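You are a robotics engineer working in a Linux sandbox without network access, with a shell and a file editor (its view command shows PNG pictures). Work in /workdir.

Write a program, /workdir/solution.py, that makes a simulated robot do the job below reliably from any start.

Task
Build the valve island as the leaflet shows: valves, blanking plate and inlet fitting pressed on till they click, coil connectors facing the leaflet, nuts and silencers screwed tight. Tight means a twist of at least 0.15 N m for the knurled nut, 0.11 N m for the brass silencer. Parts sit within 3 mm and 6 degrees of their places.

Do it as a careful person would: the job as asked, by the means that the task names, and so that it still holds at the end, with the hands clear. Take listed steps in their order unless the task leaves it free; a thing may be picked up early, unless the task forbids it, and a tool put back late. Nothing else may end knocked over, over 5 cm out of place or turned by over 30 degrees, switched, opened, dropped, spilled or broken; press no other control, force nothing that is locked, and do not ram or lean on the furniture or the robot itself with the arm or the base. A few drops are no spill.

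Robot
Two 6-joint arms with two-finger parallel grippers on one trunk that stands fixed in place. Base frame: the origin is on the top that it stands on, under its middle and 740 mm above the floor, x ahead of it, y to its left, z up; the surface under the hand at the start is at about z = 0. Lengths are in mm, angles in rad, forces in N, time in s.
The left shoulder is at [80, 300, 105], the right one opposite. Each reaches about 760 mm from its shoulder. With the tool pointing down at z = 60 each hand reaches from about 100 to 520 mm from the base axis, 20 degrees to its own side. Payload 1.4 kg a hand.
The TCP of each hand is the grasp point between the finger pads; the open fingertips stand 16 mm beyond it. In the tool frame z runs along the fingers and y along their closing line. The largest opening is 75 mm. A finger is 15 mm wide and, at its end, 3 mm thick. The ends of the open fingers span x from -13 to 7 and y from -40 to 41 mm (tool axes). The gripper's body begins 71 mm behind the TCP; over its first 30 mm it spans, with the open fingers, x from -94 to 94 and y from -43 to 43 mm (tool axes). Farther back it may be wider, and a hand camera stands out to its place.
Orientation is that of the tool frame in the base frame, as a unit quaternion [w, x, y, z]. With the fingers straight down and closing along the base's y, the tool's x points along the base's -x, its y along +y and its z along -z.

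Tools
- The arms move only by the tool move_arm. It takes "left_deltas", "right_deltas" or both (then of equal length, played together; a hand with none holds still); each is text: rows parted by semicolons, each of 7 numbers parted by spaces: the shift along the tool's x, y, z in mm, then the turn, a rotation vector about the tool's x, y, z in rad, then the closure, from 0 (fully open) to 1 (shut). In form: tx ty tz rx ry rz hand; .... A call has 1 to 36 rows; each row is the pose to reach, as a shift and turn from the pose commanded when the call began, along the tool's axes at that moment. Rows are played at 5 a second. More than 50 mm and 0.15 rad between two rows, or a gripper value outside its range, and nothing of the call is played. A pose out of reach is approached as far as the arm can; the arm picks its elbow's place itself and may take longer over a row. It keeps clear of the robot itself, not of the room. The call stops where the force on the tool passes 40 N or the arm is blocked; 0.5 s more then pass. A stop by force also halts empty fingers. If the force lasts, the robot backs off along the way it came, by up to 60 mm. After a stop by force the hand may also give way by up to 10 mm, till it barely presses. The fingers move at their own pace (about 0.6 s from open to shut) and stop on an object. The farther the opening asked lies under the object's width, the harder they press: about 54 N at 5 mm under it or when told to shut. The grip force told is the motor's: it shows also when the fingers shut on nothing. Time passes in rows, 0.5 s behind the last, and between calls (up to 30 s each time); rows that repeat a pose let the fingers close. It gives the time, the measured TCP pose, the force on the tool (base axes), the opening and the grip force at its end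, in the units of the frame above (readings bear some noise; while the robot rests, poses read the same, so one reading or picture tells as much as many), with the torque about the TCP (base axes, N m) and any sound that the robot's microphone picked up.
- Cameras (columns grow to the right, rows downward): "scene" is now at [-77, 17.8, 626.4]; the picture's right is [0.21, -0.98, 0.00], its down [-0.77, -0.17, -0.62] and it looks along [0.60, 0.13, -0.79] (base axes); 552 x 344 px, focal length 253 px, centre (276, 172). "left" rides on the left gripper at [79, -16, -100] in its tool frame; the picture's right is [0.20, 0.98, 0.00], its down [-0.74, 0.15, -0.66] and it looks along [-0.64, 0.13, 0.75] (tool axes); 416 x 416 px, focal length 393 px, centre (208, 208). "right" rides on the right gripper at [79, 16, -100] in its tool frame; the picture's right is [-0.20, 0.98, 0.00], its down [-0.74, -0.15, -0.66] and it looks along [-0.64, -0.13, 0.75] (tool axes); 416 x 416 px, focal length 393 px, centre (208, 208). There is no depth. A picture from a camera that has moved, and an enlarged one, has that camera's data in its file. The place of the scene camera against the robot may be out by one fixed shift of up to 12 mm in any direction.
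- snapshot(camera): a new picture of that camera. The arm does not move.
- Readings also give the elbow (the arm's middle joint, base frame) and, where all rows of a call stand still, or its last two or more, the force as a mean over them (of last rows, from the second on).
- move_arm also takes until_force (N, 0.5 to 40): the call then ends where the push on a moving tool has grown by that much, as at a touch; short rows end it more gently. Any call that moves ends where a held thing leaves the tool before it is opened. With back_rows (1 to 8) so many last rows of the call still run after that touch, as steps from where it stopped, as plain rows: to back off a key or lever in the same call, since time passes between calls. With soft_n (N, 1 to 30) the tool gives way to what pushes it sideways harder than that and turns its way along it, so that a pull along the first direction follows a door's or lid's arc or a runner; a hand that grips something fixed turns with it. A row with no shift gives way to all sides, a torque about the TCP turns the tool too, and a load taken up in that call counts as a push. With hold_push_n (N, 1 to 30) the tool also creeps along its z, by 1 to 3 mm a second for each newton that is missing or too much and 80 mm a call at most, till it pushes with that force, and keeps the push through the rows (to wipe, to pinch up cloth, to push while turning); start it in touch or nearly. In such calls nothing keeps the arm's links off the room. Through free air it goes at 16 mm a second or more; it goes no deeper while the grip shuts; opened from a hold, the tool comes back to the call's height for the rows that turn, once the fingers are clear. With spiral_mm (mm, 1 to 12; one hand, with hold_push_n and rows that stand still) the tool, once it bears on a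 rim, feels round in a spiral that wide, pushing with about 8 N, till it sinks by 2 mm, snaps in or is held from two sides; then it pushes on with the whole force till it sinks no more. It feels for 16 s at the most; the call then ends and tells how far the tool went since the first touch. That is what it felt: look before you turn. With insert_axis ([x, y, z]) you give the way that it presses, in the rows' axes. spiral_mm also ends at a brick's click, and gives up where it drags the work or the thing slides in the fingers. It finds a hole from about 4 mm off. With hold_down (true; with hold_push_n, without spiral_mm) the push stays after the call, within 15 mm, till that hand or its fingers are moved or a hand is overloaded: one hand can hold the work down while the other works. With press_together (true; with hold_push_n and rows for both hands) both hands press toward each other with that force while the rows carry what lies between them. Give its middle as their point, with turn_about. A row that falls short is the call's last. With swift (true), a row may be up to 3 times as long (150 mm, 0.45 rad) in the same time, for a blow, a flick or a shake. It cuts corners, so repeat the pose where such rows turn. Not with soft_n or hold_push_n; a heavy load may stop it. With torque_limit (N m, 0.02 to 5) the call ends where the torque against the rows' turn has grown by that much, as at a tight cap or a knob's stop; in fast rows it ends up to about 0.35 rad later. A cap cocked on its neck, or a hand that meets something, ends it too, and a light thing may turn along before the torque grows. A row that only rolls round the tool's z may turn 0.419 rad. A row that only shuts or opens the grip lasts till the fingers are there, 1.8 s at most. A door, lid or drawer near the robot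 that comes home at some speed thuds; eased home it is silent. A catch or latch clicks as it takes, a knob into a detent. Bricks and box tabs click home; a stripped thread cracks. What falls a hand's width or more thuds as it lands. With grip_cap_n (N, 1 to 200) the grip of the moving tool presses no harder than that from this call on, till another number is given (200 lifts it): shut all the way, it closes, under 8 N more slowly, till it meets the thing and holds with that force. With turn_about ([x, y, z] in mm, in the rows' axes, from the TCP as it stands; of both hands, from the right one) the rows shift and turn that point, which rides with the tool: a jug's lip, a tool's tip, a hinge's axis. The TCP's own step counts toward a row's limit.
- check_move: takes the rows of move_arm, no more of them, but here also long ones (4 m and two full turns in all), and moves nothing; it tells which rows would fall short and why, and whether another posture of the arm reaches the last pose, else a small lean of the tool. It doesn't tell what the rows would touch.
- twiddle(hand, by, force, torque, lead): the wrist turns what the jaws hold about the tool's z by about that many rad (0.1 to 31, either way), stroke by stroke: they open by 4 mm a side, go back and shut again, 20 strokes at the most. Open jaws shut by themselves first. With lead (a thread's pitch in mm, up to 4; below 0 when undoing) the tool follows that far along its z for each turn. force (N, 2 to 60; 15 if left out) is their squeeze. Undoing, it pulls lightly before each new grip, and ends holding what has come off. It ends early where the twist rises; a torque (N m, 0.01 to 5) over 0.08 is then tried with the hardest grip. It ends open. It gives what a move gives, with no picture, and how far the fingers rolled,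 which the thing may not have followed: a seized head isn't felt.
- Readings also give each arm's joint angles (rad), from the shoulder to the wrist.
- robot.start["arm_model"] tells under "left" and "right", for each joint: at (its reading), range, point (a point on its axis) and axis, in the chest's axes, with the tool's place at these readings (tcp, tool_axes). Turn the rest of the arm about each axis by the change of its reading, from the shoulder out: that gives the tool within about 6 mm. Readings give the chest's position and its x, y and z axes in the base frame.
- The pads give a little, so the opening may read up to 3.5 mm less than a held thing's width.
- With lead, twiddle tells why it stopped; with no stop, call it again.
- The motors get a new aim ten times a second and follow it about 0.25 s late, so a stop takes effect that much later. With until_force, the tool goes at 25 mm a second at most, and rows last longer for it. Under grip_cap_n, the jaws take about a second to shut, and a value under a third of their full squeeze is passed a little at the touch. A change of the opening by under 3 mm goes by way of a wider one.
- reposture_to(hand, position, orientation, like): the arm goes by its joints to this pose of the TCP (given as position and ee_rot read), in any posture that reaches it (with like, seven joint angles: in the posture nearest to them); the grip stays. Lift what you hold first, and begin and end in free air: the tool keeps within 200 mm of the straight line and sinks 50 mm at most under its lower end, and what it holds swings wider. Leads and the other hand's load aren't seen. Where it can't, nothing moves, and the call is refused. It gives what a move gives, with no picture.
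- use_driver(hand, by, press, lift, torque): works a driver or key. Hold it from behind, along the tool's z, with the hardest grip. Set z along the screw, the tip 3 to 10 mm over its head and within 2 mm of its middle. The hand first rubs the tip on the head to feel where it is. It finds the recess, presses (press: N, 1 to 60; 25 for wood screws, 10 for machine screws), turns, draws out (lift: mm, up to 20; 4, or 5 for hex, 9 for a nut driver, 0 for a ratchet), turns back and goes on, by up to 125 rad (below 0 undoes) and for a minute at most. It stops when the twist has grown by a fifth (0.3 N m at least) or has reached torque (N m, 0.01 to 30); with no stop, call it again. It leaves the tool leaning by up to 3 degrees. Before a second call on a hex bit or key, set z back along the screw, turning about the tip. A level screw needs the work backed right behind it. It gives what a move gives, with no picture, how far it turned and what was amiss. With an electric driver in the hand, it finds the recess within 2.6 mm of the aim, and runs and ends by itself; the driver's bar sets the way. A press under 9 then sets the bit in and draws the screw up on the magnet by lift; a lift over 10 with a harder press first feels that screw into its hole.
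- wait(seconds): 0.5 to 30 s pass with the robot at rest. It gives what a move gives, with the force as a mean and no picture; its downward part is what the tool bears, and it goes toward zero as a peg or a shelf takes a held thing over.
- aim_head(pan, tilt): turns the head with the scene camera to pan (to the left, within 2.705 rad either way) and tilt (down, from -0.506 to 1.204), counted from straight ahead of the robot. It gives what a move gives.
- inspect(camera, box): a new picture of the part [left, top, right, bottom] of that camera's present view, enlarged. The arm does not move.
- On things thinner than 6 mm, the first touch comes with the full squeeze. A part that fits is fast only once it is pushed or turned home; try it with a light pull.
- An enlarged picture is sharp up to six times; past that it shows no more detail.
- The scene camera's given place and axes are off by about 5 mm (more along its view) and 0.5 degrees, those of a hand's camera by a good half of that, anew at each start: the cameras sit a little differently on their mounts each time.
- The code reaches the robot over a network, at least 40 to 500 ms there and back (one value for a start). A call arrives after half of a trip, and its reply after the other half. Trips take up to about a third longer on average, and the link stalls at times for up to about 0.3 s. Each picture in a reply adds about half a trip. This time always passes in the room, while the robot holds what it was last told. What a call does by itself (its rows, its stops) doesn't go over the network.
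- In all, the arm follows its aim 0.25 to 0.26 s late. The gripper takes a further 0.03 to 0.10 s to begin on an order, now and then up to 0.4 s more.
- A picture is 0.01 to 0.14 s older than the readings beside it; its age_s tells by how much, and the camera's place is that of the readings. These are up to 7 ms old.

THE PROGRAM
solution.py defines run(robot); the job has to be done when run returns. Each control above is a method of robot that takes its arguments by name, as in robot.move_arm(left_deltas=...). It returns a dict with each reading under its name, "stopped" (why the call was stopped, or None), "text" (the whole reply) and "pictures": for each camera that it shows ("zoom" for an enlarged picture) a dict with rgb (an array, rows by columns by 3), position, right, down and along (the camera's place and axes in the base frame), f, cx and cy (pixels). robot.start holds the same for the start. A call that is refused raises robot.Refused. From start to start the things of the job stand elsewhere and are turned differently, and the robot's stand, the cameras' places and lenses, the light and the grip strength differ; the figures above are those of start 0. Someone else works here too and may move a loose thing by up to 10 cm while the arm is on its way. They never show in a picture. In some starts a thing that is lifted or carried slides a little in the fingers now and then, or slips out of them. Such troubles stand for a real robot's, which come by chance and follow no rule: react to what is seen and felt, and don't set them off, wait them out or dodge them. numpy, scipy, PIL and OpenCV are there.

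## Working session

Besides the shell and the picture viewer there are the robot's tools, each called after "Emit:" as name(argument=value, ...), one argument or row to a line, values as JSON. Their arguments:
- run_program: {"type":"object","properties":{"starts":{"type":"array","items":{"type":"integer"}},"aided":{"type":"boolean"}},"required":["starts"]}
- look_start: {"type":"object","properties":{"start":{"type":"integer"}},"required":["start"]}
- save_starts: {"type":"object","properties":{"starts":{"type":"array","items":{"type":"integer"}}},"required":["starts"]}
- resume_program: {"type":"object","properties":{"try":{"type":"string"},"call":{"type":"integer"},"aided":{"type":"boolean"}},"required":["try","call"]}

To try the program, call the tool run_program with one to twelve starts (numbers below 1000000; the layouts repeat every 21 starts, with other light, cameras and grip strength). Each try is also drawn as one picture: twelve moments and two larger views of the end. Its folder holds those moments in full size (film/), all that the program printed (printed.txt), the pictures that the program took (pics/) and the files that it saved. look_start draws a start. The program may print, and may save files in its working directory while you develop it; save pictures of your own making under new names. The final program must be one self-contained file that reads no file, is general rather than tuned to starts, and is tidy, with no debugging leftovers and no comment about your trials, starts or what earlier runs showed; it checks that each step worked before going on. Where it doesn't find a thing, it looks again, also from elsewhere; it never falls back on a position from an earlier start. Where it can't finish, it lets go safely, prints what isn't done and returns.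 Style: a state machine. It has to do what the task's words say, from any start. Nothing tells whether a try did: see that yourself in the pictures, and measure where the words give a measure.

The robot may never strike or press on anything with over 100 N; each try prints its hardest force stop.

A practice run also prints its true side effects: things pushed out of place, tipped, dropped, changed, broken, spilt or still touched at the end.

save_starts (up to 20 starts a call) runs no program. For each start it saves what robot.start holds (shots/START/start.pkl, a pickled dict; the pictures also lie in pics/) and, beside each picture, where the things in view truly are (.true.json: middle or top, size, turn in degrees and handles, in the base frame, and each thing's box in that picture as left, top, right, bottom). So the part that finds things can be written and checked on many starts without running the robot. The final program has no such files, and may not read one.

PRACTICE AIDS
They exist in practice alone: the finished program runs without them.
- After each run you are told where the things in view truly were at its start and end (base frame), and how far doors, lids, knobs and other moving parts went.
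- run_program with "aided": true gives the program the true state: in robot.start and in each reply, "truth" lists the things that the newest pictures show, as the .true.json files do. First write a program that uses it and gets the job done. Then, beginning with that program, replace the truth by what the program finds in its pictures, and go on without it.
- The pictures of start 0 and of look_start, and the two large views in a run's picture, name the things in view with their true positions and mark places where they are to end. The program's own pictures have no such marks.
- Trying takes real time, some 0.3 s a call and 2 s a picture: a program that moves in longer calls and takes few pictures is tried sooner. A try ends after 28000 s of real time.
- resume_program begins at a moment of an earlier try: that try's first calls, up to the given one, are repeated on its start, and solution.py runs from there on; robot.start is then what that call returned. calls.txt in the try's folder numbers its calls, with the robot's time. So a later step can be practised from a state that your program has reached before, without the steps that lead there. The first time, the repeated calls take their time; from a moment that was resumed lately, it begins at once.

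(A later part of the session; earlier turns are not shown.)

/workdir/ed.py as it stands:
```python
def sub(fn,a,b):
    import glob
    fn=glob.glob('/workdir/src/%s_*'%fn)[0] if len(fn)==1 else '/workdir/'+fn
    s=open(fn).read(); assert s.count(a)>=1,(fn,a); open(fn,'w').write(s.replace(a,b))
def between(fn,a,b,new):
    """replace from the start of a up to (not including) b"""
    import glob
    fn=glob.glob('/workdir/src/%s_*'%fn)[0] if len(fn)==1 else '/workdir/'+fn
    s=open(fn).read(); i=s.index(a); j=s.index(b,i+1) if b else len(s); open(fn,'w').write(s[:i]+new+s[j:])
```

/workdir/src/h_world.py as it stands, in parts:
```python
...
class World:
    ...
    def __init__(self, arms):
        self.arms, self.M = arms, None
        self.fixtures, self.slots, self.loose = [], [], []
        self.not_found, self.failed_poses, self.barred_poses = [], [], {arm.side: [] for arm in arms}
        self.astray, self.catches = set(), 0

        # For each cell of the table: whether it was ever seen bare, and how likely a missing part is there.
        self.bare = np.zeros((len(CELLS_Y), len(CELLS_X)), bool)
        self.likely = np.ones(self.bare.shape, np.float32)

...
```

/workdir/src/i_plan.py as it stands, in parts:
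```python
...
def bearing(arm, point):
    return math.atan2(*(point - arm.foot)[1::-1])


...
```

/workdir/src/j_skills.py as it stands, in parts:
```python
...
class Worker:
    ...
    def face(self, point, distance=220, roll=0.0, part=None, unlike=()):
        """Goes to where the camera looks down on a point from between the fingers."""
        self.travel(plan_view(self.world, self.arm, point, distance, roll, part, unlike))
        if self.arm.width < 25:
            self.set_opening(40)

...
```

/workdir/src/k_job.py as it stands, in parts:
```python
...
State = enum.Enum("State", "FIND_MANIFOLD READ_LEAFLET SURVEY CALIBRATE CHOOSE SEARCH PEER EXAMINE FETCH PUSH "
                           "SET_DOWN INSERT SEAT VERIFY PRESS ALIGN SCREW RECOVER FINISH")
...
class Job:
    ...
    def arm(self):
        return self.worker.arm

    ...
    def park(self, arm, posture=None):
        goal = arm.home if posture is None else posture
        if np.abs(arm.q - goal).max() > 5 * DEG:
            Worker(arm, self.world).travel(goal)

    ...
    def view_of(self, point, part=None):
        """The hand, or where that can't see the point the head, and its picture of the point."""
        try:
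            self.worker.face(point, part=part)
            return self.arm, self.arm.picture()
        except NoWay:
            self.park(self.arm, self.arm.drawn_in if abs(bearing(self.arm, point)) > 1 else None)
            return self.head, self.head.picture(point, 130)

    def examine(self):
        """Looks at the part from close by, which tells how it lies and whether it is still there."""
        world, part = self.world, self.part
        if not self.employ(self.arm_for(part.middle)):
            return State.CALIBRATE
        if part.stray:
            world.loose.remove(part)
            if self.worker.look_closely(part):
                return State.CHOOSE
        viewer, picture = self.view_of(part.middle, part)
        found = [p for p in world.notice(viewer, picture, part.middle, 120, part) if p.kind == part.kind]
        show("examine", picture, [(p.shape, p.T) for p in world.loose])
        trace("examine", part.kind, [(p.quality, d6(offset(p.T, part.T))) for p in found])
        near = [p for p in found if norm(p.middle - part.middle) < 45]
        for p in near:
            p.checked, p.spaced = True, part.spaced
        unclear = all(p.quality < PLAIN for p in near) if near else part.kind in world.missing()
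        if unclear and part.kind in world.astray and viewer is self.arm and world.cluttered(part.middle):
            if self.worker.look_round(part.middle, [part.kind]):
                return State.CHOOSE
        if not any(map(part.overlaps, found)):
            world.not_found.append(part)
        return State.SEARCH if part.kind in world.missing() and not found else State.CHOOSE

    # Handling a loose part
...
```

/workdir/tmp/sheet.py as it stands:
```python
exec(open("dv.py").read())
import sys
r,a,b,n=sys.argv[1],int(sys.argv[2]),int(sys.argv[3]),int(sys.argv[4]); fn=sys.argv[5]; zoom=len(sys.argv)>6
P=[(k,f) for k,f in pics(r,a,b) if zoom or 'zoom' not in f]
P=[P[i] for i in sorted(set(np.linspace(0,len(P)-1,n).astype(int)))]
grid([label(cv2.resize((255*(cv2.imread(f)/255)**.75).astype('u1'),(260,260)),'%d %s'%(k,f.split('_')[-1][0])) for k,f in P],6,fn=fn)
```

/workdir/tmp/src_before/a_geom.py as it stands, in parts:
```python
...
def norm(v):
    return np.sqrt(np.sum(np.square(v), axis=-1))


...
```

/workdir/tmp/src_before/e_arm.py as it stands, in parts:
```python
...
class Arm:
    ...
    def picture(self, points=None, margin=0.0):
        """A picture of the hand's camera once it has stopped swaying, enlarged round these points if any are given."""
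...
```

```bash
cd /workdir; ./py tmp/sheet.py 054_start341 700 880 36 tmp/a.png z; cat dv.py | head -70; grep -n "class Part" -A62 src/g_parts.py; grep -n "class Head" -A45 src/*.py | cut -d- -f3- ; grep -n "def face" -A22 src/j_skills.py; grep -n "def plan_view" -A40 src/i_plan.py; sed -n '540,583p' src/k_job.py
```

```text
"""offline access to the records of dev runs"""
import os; os.environ['OPENBLAS_NUM_THREADS']='1'
import glob
for _f in sorted(glob.glob('/workdir/src/*.py'))+['/workdir/devtail.py']: exec(compile(open(_f).read(),_f,'exec'))
np.set_printoptions(precision=2,suppress=True,linewidth=200)
from mont import mont
def trace(*a): print(*map(_fmt,a))
def show(*a): pass
class _R: Refused=KeyError
_S['robot']=_R
def rd(r): return sorted(glob.glob('/workdir/runs/*'+r))[-1]+'/'
def job(r,n): _R.start=pickle.load(open(rd(r)+'start.pkl','rb')); return _load(rd(r)+'c%04d.pkl'%n)[0]
def recf(fn):
    d=_load(fn); d['pic']=Picture({'rgb':cv2.imdecode(d['png'],1),'f':d['f'],'cx':d['middle'][0]+.5,'cy':d['middle'][1]+.5},d['camera']); return d
def rec(r,n): return recf(glob.glob(rd(r)+'r%04d_*'%n)[0])
def overlay(pic,items,covers=(),k=1,gain=1.2):
    im=cv2.resize((pic.rgb[...,::-1]*gain).clip(0,255).astype('u1'),None,fx=k,fy=k,interpolation=cv2.INTER_CUBIC)
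    for it in items:
        pts,_=edge_points(it[0],it[1],pic,covers)
        for u in pic.project(apply(it[1],pts)):
            u=(u+.5)*k-.5
            cv2.circle(im,(int(u[0]*16),int(u[1]*16)),10,it[2] if len(it)>2 else (0,255,0),-1,cv2.LINE_AA,4)
    return im
def label(im,t):
    cv2.putText(im,str(t),(3,14),0,.45,(0,0,0),3); cv2.putText(im,str(t),(3,14),0,.45,(0,255,255),1); return im
import json
def pics(r,a=0,b=10**9):
    """(call, file) of the saved pictures"""
    fs=sorted(glob.glob(rd(r)+'pics/*.png'),key=lambda f:int(os.path.basename(f).split('_')[0])); fs=[f for f in fs if not os.path.basename(f).startswith('000_')]
    ns=[int(l.split()[0]) for l in open(rd(r)+'calls.txt') if re.search(r's (snapshot|inspect)',l)]
    assert len(ns)==len(fs),(len(ns),len(fs))
    return [(n,f) for n,f in zip(ns,fs) if a<=n<=b]
def picdata(f):
    j=json.load(open(f[:-3]+'json')); j['rgb']=cv2.imread(f)[...,::-1]; return j
def pp(d):
    p=Picture({'rgb':cv2.imdecode(d['png'],1),'f':d['f'],'cx':d['middle'][0]+.5,'cy':d['middle'][1]+.5},d['camera']); p.covers=d['covers']; return p
def grid(ims,cols,k=1,fn='tmp/a.png'):
    ims=[cv2.resize(i,None,fx=k,fy=k,interpolation=cv2.INTER_AREA) for i in ims]; ims+=[ims[0]*0]*(-len(ims)%cols)
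    cv2.imwrite(fn,np.vstack([np.hstack(ims[i:i+cols]) for i in range(0,len(ims),cols)]))
181:class Part:
182-    """A loose part as it was last seen: the area in mm2 that spoke for it, and how well it fitted, from 0 to 1."""
183-
184-    checked = spaced = stray = False
185-
186-    def __init__(self, kind, T, score, quality):
187-        self.kind, self.shape, self.T, self.score, self.quality = kind, SHAPES[kind], T, score, quality
188-
189-    @property
190-    def middle(self):
191-        return apply(self.T, self.shape.centre)
192-
193-    @property
194-    def merit(self):
195-        return self.score * self.quality
196-
197-    def confirm(self, close_up, covers):
198-        """A find that shows little of its colour counts all the same if an enlarged picture shows its edges."""
199-        fit = fit_edges(self.shape, self.T, [close_up], ON_TABLE, covers, reach=3, rounds=6)
200-        trace("confirm", self.kind, self.quality, self.middle, fit.support, fit.count)
201-        show("confirm", close_up, [(self.shape, fit.T)], covers)
202-        if fit.support * min(1, fit.count / 90) > 0.7:
203-            self.T, self.quality = fit.T, PLAIN
204-
205-    def flip(self, twin):
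206-        """Takes the part to lie another way round on the same spot."""
207-        T = self.T @ twin
208-        self.T = shift(z=lowest([(self.shape, self.T)]) - lowest([(self.shape, T)])) @ T
209-
210-    def turn_like(self, former):
211-        """Of the ways round that look the same, takes the one in which the part lay before."""
212-        axes = slice(1 if self.kind == "plate" else 2, 3)
213-        for twin in twins(self.kind)[1:]:
214-            if np.diag(inv(former.T) @ self.T @ twin)[axes].min() > 0.7:
215-                self.flip(twin)
216-
217-    def overlaps(self, other):
218-        return norm(self.middle - other.middle) < 14 or gap([(self.shape, self.T)], [(other.shape, other.T)], 0) < -3
219-
220-
221-def telltale(kind, T, picture, covers):
222-    """How plainly a close-up shows a nut's collar, a plate's label or holes, or the lettering high on a coil's back."""
223-    shape = SHAPES[kind]
224-    if kind == "nut":
225-        return slide_scores(COLLAR, T, picture, 0.1, 0.3, [*covers, (shape, T, -0.5)])[0].max()
226-    if kind == "plate":
227-        eye = apply(inv(T), picture.eye)
228-        rings = [[*ring, ring[0]] for ring, _ in shape.seen_marks(eye) if abs(unit(eye - ring[0])[2]) > 0.25]
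229-        return slide_scores(Outline(rings), T, picture, 0.4, 0.3, covers)[0].max() if rings else 0.0
230-    back = T @ pose(rx(math.pi / 2), (0, -22, 17.8))
231-    line = sample(picture.tones[..., 0], plane_pixels(picture, back, np.arange(-7, 7, 0.4), np.arange(-1.2, 1.3, 0.4)))
232-    return np.median(np.abs(np.diff(line)).max(0)) * (unit(apply(inv(back), picture.eye))[2] > 0.3)
233-
234-
235-def turned_twin(kind, fit, picture, covers):
236-    """The turn from a fitted pose to the way round that a close-up shows, or None if it shows no other way."""
237-    if len(twins(kind)) == 1 or fit.count < 80:
238-        return None
239-    this_way, *other_ways = (telltale(kind, fit.T @ twin, picture, covers) for twin in twins(kind))
240-    trace("way up", this_way, *other_ways, fit.count)
241-    return twins(kind)[1 + np.argmax(other_ways)] if max(other_ways) > max(0.2 + 0.25 * this_way, this_way) else None
242-
243-
src/f_see.py:102:class Head:
    """The scene camera."""

    def __init__(self, robot):
        self.robot, self.whole = robot, Picture(robot.start["pictures"]["scene"])
        self.correction, self.table = pose(), None

    def placed(self, data):
        picture = Picture(data)
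        picture.camera = self.correction @ picture.camera
        return picture

    def face(self, point):
        way = point - self.whole.eye
        self.robot.aim_head(pan=float(np.clip(math.atan2(way[1], way[0]), -2.0, 2.0)),
                            tilt=min(math.atan2(-way[2], norm(way[:2])), 1.2))
        self.whole = self.placed(self.robot.snapshot(camera="scene")["pictures"]["scene"])
        return self.whole

    def picture(self, points, margin):
        """A picture enlarged round these points; the head turns if they are not all in view."""
        points = np.atleast_2d(points)
        if not self.whole.shows(self.whole.project(points), margin * self.whole.scale(points.mean(0))).all():
            self.face(points.mean(0))
        reply = self.robot.inspect(camera="scene", box=zoom_box(self.whole, points, margin))
        return self.placed(reply["pictures"]["zoom"])
111:    def face(self, point, distance=220, roll=0.0, part=None, unlike=()):
112-        """Goes to where the camera looks down on a point from between the fingers."""
113-        self.travel(plan_view(self.world, self.arm, point, distance, roll, part, unlike))
114-        if self.arm.width < 25:
115-            self.set_opening(40)
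116-
117-    def close_up(self, shape, T, margin):
118-        return self.arm.picture(apply(T, shape.corners), margin)
119-
120-    def fit_part(self, kind, T, picture, span, sigma, covers):
121-        """Fits a part that is expected at T, give or take span mm; a hexagon is tried at several turns."""
122-        shape, fits = SHAPES[kind], []
123-        for turn in (0, 20, -20) if kind in HEXAGONAL else (0,):
124-            guess = T @ pose(rz(turn * DEG))
125-            found = search(shape, guess, picture, apply(T, shape.centre), span, covers=covers, grain=0.6)
126-            guess[:3, 3] += apply(found, shape.centre) - apply(guess, shape.centre)
127-            fits.append(fit_edges(shape, guess, [picture], sigma, covers, reach=1.5 + span / 10, rounds=6))
128-        return max(fits, key=lambda f: f.support)
129-
130-    def locate(self, part, span):
131-        """Measures a part that lies just under the fingers."""
132-        covers = self.arm.covers(1.5) + [(s, T, 1) for s, T, _ in self.world.obstacles(part, *self.world.arms)]
133-        picture = self.close_up(part.shape, part.T, span + 3)
92:def plan_view(world, arm, target, distance=220, roll=0.0, part=None, unlike=()):
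93-    """A posture from which the hand's camera looks down on the target past the fingers, as steeply as it can.
94-
95-    unlike: the places of the camera in earlier views, from which this one is to differ.
96-    """
97-    sight, out = unit(arm.mount[:3, 2] - 0.2 * arm.mount[:3, 1]), (target - arm.foot) * [1, 1, 0]
98-    target, poses, costs = target + max(155 - norm(out), 0) * unit(out), [], []
99-    for tilt, sway, twist, stretch in itertools.product(range(-20, 66, 5), (0, -20, 20),
100-                                                        (0, -40, 40, -75, 75, -110, 110), (1, 1.25, 1.6, 2)):
101-        R = pointing_down(bearing(arm, target), tilt * DEG) @ rx(sway * DEG) @ rz(roll + twist * DEG)
102-        poses.append(pose(R, target - R @ (arm.mount[:3, 3] + distance * stretch * sight)))
103-        costs.append(math.acos(-R[2] @ sight) / DEG + 40 * stretch + 0.6 * abs(sway) + 0.5 * abs(twist) - 2 * min(tilt, 0)
104-                     + 200 * sum(max(0.45 - norm(R @ sight - unit(target - eye)), 0) for eye in unlike))
105-    postures, room = arm.postures(np.array(poses))
106-    options, obstacles = [], world.obstacles(arm, part)
107-    for i in np.argsort(costs):
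108-        q, eye = postures[i], apply(poses[i], arm.mount[:3, 3])
109-        if options and costs[i] > min(options)[0]:
110-            break
111-        if room[i] > 3 * DEG and height(arm, q) > 85 and clearance(arm, q, obstacles, most=25) >= 25:
112-            hidden = any(shape.hides(apply(inv(T), [target]), apply(inv(T), eye), -1)[0] for shape, T, _ in obstacles)
113-            options.append((costs[i] + 70 * hidden + 10 * (45 - arm.self_gap(q, world.arms)), i))
114-    if not options:
115-        raise NoWay(f"no view for the {arm.side} hand")
116-    return postures[min(options)[1]]
117-
118-
119-@functools.lru_cache(maxsize=None)
120-def grips(kind):
121-    """All ways to hold a part: the tool's poses in the part's frame, the widths and the penalties."""
122-    found = []
123-    for axis, point, width, penalty in HOLDS[kind]:
124-        for side in (1,) if kind in ROUND and axis == 0 else (1, -1):
125-            y, z = side * np.eye(3)[axis], np.eye(3)[axis - 1]
126-            for turn in np.arange(36) * 10 * DEG:
127-                tool = pose(np.c_[np.cross(y, z), y, z] @ ry(turn), point) @ shift(*-PAD)
128-                found.append((tool, width, penalty))
129-    if kind in VALVE_COLOURS:
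130-        for yaw, tilt in itertools.product(range(0, 360, 15), (-20, 0, 15, 30, 40, 50, 56, 62, 66)):
131-            tool = pose(pointing_down(yaw * DEG, tilt * DEG), (0, STEM_Y, 48 + abs(tilt) / 8)) @ shift(*-PAD)
132-            found.append((tool, STEM_WIDTH, STEM_PENALTY))

    def recover(self):
        """Takes the hand up and away from whatever went wrong. A load gets one more try, and is then put back."""
        world, worker, arm, move = self.world, self.worker, self.arm, self.move
        arm.anchor()
        if not world.slots:
            return State.FIND_MANIFOLD
        if arm.load and arm.width > EMPTY:
            move.troubles += 1
            if move.troubles == 2:
                world.failed_poses.append(move.target @ move.grip)
                move.call_off()
            worker.rise(20)
            return State.INSERT if move.final else State.SET_DOWN
        if self.part:
            world.astray.add(self.part.kind)
        if arm.load:
            T, arm.load = arm.tool @ arm.load.T, None
            self.part.T = shift(z=world.ground(T[:3, 3]) - lowest([(self.part.shape, T)])) @ T
            world.loose.append(self.part)
        if arm.opening == 0 and arm.width > 2:
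            arm.grip([arm.width + 10])
        if height(arm, arm.q) < 110:
            worker.rise(min(120 - height(arm, arm.q), 60))
        if not arm.calibrated:
            return State.CALIBRATE
        return State.EXAMINE if self.part in world.loose and not self.part.checked else State.CHOOSE

    def finish(self):
        try:
            if self.arm.load:
                self.worker.let_go(self.world.obstacles(self.arm))
            self.park(self.arm)
        except (*MISHAPS, self.robot.Refused) as trouble:
            print("The arm could not be parked:", trouble)
        slots = self.world.slots
        undone = [str(s) for s in slots if not s.done] if slots else ["all of it"]
        twists = [f"{s.kind} {s.twist:.2f} N m" for s in slots if s.thread and s.done]
        print(f"Catches heard to hold: {self.world.catches}. Tight: {', '.join(twists) or 'nothing'}.")
        print("Not done: " + ", ".join(undone) if undone else "The valve island is built.")


def run(robot):
    Job(robot).run()
```

View /workdir/tmp/a.png

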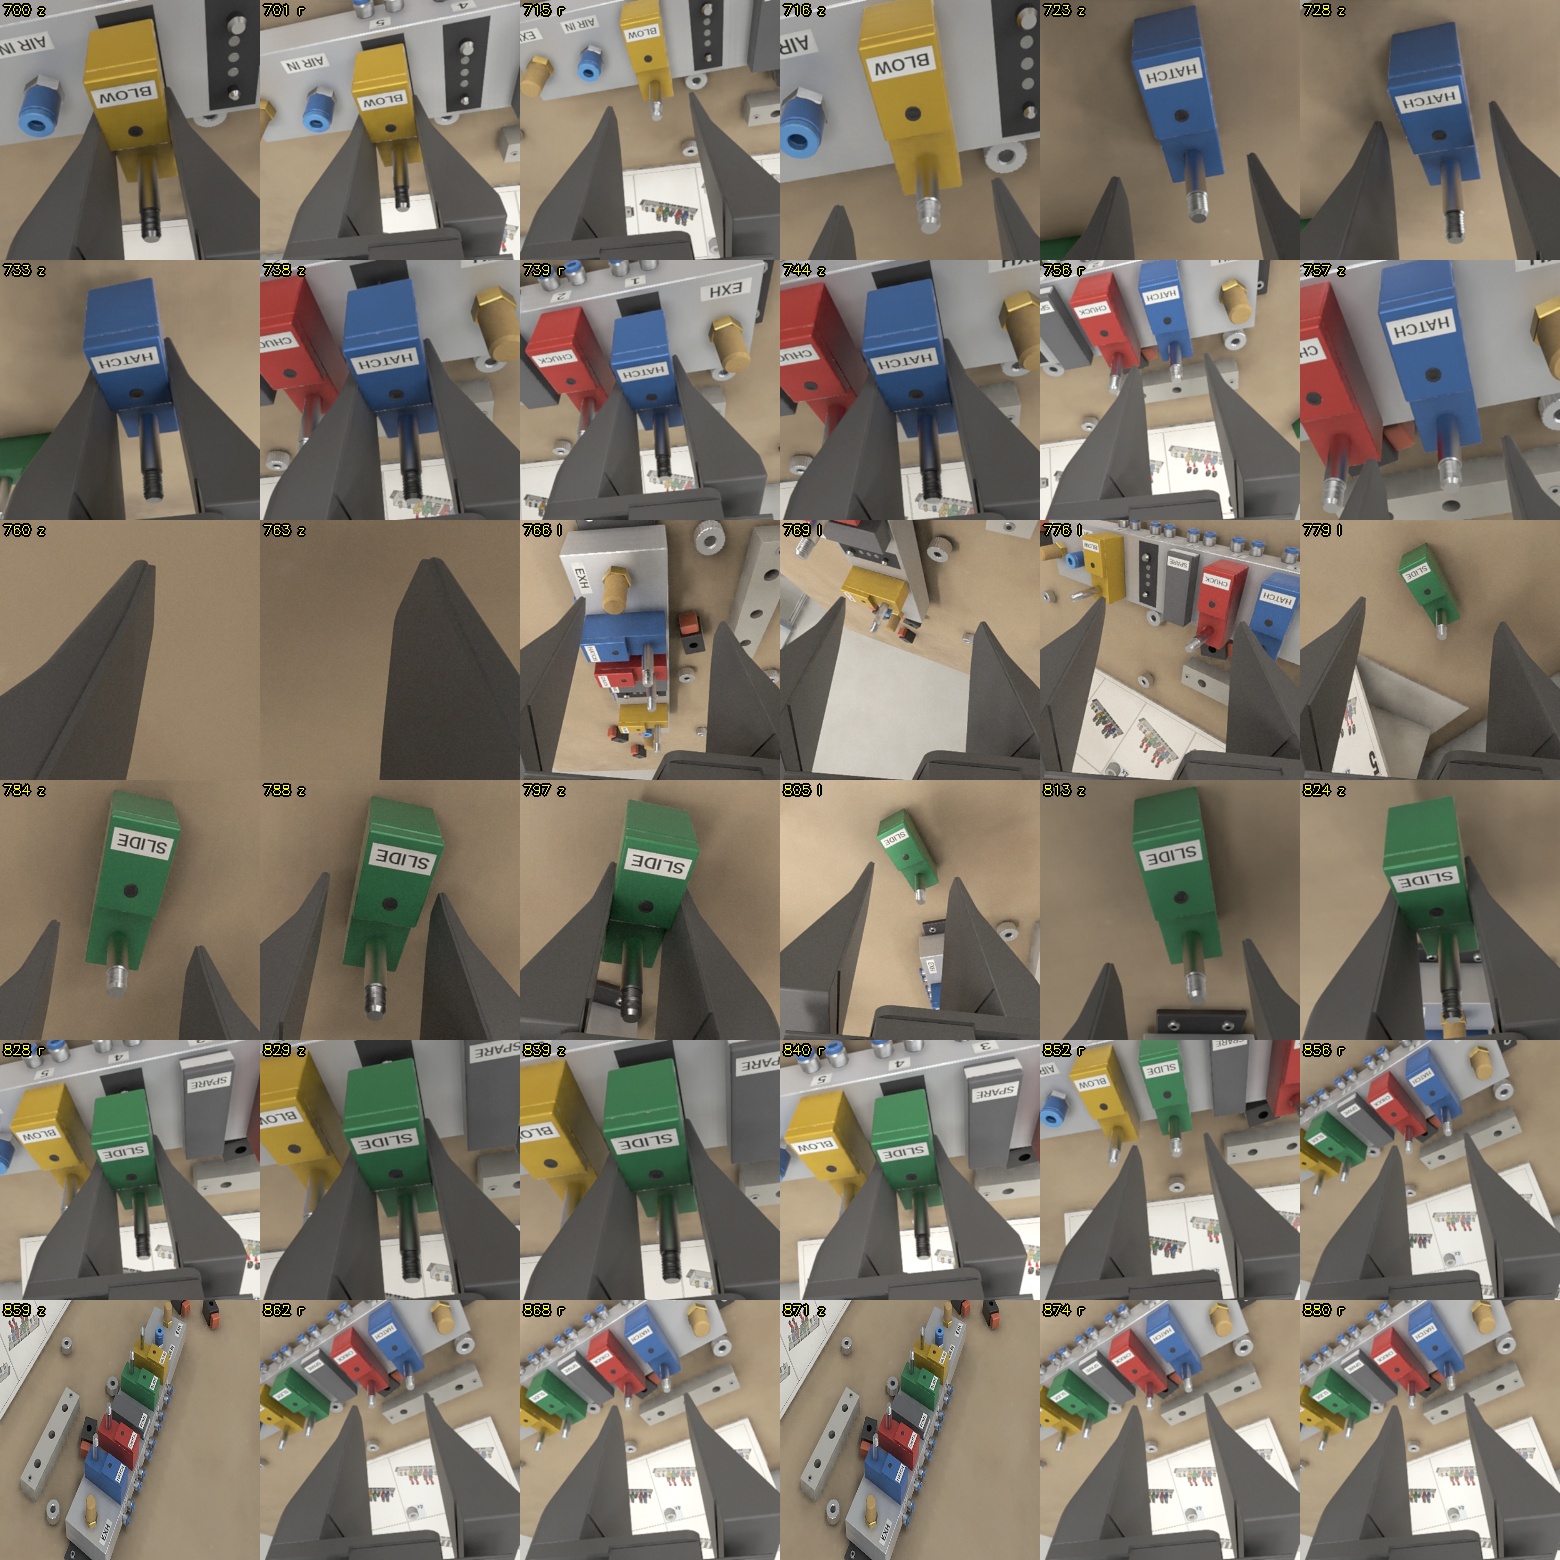

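```bash
cd /workdir; cat > tmp/e.py <<'EOF'
from ed import *
sub('h','''        self.astray, self.catches = set(), 0
''','''        self.astray, self.catches, self.vain_looks = set(), 0, []
''')
sub('k','''        try:
            self.worker.face(point, part=part)
            return self.arm, self.arm.picture()
        except NoWay:
            self.park(self.arm, self.arm.drawn_in if abs(bearing(self.arm, point)) > 1 else None)
            return self.head, self.head.picture(point, 130)
''','''        tried = [eye for place, eye in self.world.vain_looks if norm(place - point) < 25]
        if len(tried) < 3:
            with contextlib.suppress(NoWay):
                self.worker.face(point, part=part, unlike=tried)
                return self.arm, self.arm.picture()
        self.park(self.arm, self.arm.drawn_in if tried or abs(bearing(self.arm, point)) > 1 else None)
        return self.head, self.head.picture(point, 130)
''')
sub('k','''            world.not_found.append(part)
        return State.SEARCH''','''            world.not_found.append(part)
            world.vain_looks.append((part.middle, picture.eye))
        return State.SEARCH''')
EOF
./py tmp/e.py; diff -r src bak/src_053; cat dall; sed -n 1,60p dry.py; python3 -c "
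import json
for t in json.load(open('shots/341/pics/000_scene.true.json')) if isinstance(json.load(open('shots/341/pics/000_scene.true.json')),list) else json.load(open('shots/341/pics/000_scene.true.json')).values(): print(str(t)[:1500])
" | cut -c1-170 | head -30; sed -n 130,150p src/j_skills.py; grep -n "def picture" -A10 src/e_arm.py
```

```text
diff -r src/h_world.py bak/src_053/h_world.py
58c58
<         self.astray, self.catches, self.vain_looks = set(), 0, []
---
>         self.astray, self.catches = set(), 0
diff -r src/k_job.py bak/src_053/k_job.py
257,263c257,262
<         tried = [eye for place, eye in self.world.vain_looks if norm(place - point) < 25]
<         if len(tried) < 3:
<             with contextlib.suppress(NoWay):
<                 self.worker.face(point, part=part, unlike=tried)
<                 return self.arm, self.arm.picture()
<         self.park(self.arm, self.arm.drawn_in if tried or abs(bearing(self.arm, point)) > 1 else None)
<         return self.head, self.head.picture(point, 130)
---
>         try:
>             self.worker.face(point, part=part)
>             return self.arm, self.arm.picture()
>         except NoWay:
>             self.park(self.arm, self.arm.drawn_in if abs(bearing(self.arm, point)) > 1 else None)
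>             return self.head, self.head.picture(point, 130)
287d285
<             world.vain_looks.append((part.middle, picture.eye))
#!/bin/bash
cd /workdir; printf "%s\n" ${@:-$(seq 0 19)} | xargs -P2 -I{} bash -c "timeout ${TO:-100} ./py dry.py {} 2>&1 | tail -n 4 || echo {} timeout" | sort -n | cut -c1-330
"""decision logic over the layouts with the skills stubbed out"""
from t14 import *
exec(open('top.py').read())
def checkpoint(*a): pass
def trace(*a):
    if a[0]=='TROUBLE' and os.environ.get('ONE'): pickle.dump((J.world.loose and [(p.kind,p.T) for p in J.world.loose],[(A.q,A.width,A.load and (A.load.kind,A.load.T)) for A in J.world.arms],[s.filled for s in J.world.slots],GOAL,J.world.arms.index(J.arm)),open('tmp/stuck%d.pkl'%S,'wb'))
    if a[0]=='TROUBLE': OUT.append('!!'+str(a[1])); J.patience-=60+300*bool(os.environ.get('ONE')); cv2.imwrite('tmp/stuck%d.png'%S,label(top(J.world,J.part.middle,220,.8),'%d %s %d'%(S,J.part.kind,norm(J.part.middle-J.world.arms[0].foot))))
import dev; dev.checkpoint=checkpoint; dev.trace=trace
def put(A,q): A.told=A.commanded=inv(A.bias)@A.tool_pose(q)
Arm.picture=lambda *a:None
Arm.permits=lambda *a,**k:True
def travel(w,goal):
    global GOAL; GOAL=goal
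    r=plan_route(w.arm,goal,w.world.obstacles(w.arm)); put(w.arm,goal)
Worker.set_opening=lambda *a:None; Worker.travel=travel; Worker.move=lambda w,p:put(w.arm,p[-1])
class Dry(Job):
    def calibrate(j): j.arm.calibrated=True; OUT.append('CAL'); return State.CHOOSE
    def examine(j):
        W,p=j.world,j.part; arm=min(W.arms,key=lambda a:abs(norm(p.middle-a.foot)-330)-150*(a is j.arm))
        if not j.employ(arm): return State.CALIBRATE
        j.view_of(p.middle,p); p.checked=True; return State.CHOOSE
    def fetch(j):
        m,p,A=j.move,j.part,j.arm; T=m.source@m.grip; g=A.self_gap(A.postures(T)[0],j.world.arms)
        OUT.append(p.kind[:3]+'%s%d%s%s%s'%('' if A is j.world.arms[0] else 'O',round(-math.asin(T[2,0])/DEG),'w' if m.width>40 else 's' if m.width<10 else '','(%.0f)'%m.play if m.play<3.5 else '','<%d>'%g if g<20 else '')+('' if m.final else '>'))
        A.width=m.width+10; j.worker.approach(T,max(T[2,3],apply(p.T,p.shape.corners)[:,2].max())+22-T[2,3])
        j.world.loose.remove(p); A.load=Part(p.kind,inv(m.grip),1,1); put(A,A.above(T,[25])[0])
        return State.PUSH if j.pushed else State.INSERT if m.final else State.SET_DOWN
    def set_down(j):
        j.worker.approach(j.move.target@j.move.grip,14); j.arm.load=None; j.worker.rise(60)
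        j.part.T=j.move.target; j.part.spaced=True; j.world.loose.append(j.part); return State.EXAMINE
    def insert(j):
        s=j.slot; j.worker.approach(j.move.target@j.move.grip,s.meets_at-s.rests_at+12); j.arm.load=None; j.worker.rise(40); j.employ(j.world.arms[0])
        if s.thread:
            r=plan_strokes(j.arm,apply(j.world.M@s.seat,(s.thread.grip_height+s.rests_at)*UP),s.rests_at,HOLDS[s.kind][0][2]+13,j.world.obstacles(j.arm,*[x for x in j.world.slots if x.seat[0,3]==s.seat[0,3]]))
            if len(r)<17: OUT.append('[%d]'%(len(r)*7.5-7.5))
        s.filled=True; v=s.under.under if s.kind=='nut' else s
        if v.clicks:
            t0=time.time(); T,c,o=plan_press(j.world,j.arm,v,j.world.M@v.seat); j.arm.width=o; j.worker.approach(T,9); j.worker.rise(55)
            if os.environ.get('P'): OUT.append('P%d/%d/%.0f/%.1fs'%(o,-math.asin(T[2,0])/DEG,clearance(j.arm,j.arm.postures(T)[0],j.world.obstacles(j.arm,v),o),time.time()-t0))
        s.filled=s.fast=s.done=True; return State.CHOOSE
    def push(j):
        A,p=j.arm,j.pushed; d=plan_push(A,p,j.world.obstacles(p,A),*((j.move.width,[(A.load.shape,A.load.T)]) if A.load else ()))
        OUT.append('PUSH:%s@%d/t%d/%d%s'%(p.kind[:3],norm(p.middle-A.foot),math.acos(-d.tool[2,2])/DEG+.5,norm(d.step),'r'*int(d.riding)))
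        A.width=A.width if A.load else 0; j.worker.approach(d.tool,50)
        p.T=shift(*d.step)@p.T; put(A,A.above(shift(*d.step)@d.tool,[70])[0]); return State.SET_DOWN if A.load else State.CHOOSE
    def search(j): OUT.append('SEARCH'); return None
    def recover(j): j.arm.load=None; return State.CHOOSE
    def finish(j): return None
for S in map(int,sys.argv[1:]):
    W=make(S); OUT=[]; t0=time.time(); J=Dry.__new__(Dry); J.world=W; J.head=type('H',(),{'picture':lambda *a:OUT.append('HEAD')})(); J.worker=Worker(W.arms[0],W); J.robot=type('R',(),{'Refused':KeyError})
    J.slot=J.part=J.move=J.pushed=None; J.most_done,J.patience,J.searches,J.peers_left=0,PATIENCE,0,0; W.arms[0].calibrated=True
    for A in W.arms:
        q=A.q; A.errors=ERROR_USUAL.copy(); A.errors[3]=float(os.environ.get('J4',-2))*DEG; A.assume(A.errors); A.home=A.swung_out if A is W.arms[0] else A.drawn_in; put(A,A.home)
    for p in W.loose: p.checked=p.spaced=False
    J.run(State.CHOOSE)
    print(S,'%.0fs'%(time.time()-t0),'done',J.most_done,'moves',len(OUT),' '.join(o for o in OUT if os.environ.get('ALL') or not re.fullmatch(r'[a-z]{3}-?\d+>?',o)),flush=True)
0.0
[{'name': 'solenoid coil', 'centre': [726.0, -427.0, 14.0], 'size': [24.0, 44.0, 28.0], 'yaw': 108.0, 'tilt': 0, 'foot_top_z': [0.0, 28.0]}, {'name': 'solenoid coil', 'ce
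    def locate(self, part, span):
        """Measures a part that lies just under the fingers."""
        covers = self.arm.covers(1.5) + [(s, T, 1) for s, T, _ in self.world.obstacles(part, *self.world.arms)]
        picture = self.close_up(part.shape, part.T, span + 3)
        fit = self.fit_part(part.kind, part.T, picture, span, [4, 4, 4, 0.012, 0.012, 0.12], covers)
        trace("locate", fit.support, d6(offset(fit.T, part.T)))
        show("locate", picture, [(part.shape, fit.T)], covers)
        if fit.support < SEEN:
            raise Trouble(f"the {part.kind} is not where it was")
        part.T = fit.T
        twin = turned_twin(part.kind, fit, picture, covers)
        if twin is not None and not (part.kind == "nut" and part.stray):
            part.flip(twin)
            raise Trouble(f"the {part.kind} lies another way round")

    def measure_load(self):
        """Measures how the part sits between the fingers; it may have slid, or turned about the pads or its stem."""
        arm, load, by_stem = self.arm, self.arm.load, self.arm.width < STEM_WIDTH + 3

        def fit_near(held, span):
            T, axes = arm.tool @ held, np.kron(np.eye(2), arm.tool[:3, :3])
224:    def picture(self, points=None, margin=0.0):
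225-        """A picture of the hand's camera once it has stopped swaying, enlarged round these points if any are given."""
226-        for _ in range(4):
227-            if points is None:
228-                reply = self.robot.snapshot(camera=self.side)
229-            else:
230-                whole = Picture(self.robot.start["pictures"][self.side], self.tool @ self.mount)
231-                reply = self.robot.inspect(camera=self.side, box=zoom_box(whole, points, margin))
232-            picture = Picture(reply["pictures"][self.side if points is None else "zoom"])
233-            self.listen(reply)
234-            before, self.told = self.told, picture.camera @ inv(self.told_mount)
```

```bash
cd /workdir; tail -1 runs/054_start348/calls.txt; cat runs/054_start348/printed.txt | uniq -c; N=$(tail -1 runs/054_start348/calls.txt | cut -d' ' -f1); ./py tmp/sheet.py 054_start348 $((N-230)) $N 42 tmp/b.png z
```

```text
750 1426.0 s move_arm
     22 Trouble in CHOOSE: the yellow can't be got at
      1 Catches heard to hold: 5. Tight: silencer 0.30 N m, silencer 0.22 N m.
      1 Not done: yellow valve, coil on the blue valve, coil on the red valve, coil on the green valve, coil on the yellow valve, nut on the coil on the blue valve, nut on the coil on the red valve, nut on the coil on the green valve, nut on the coil on the yellow valve
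```

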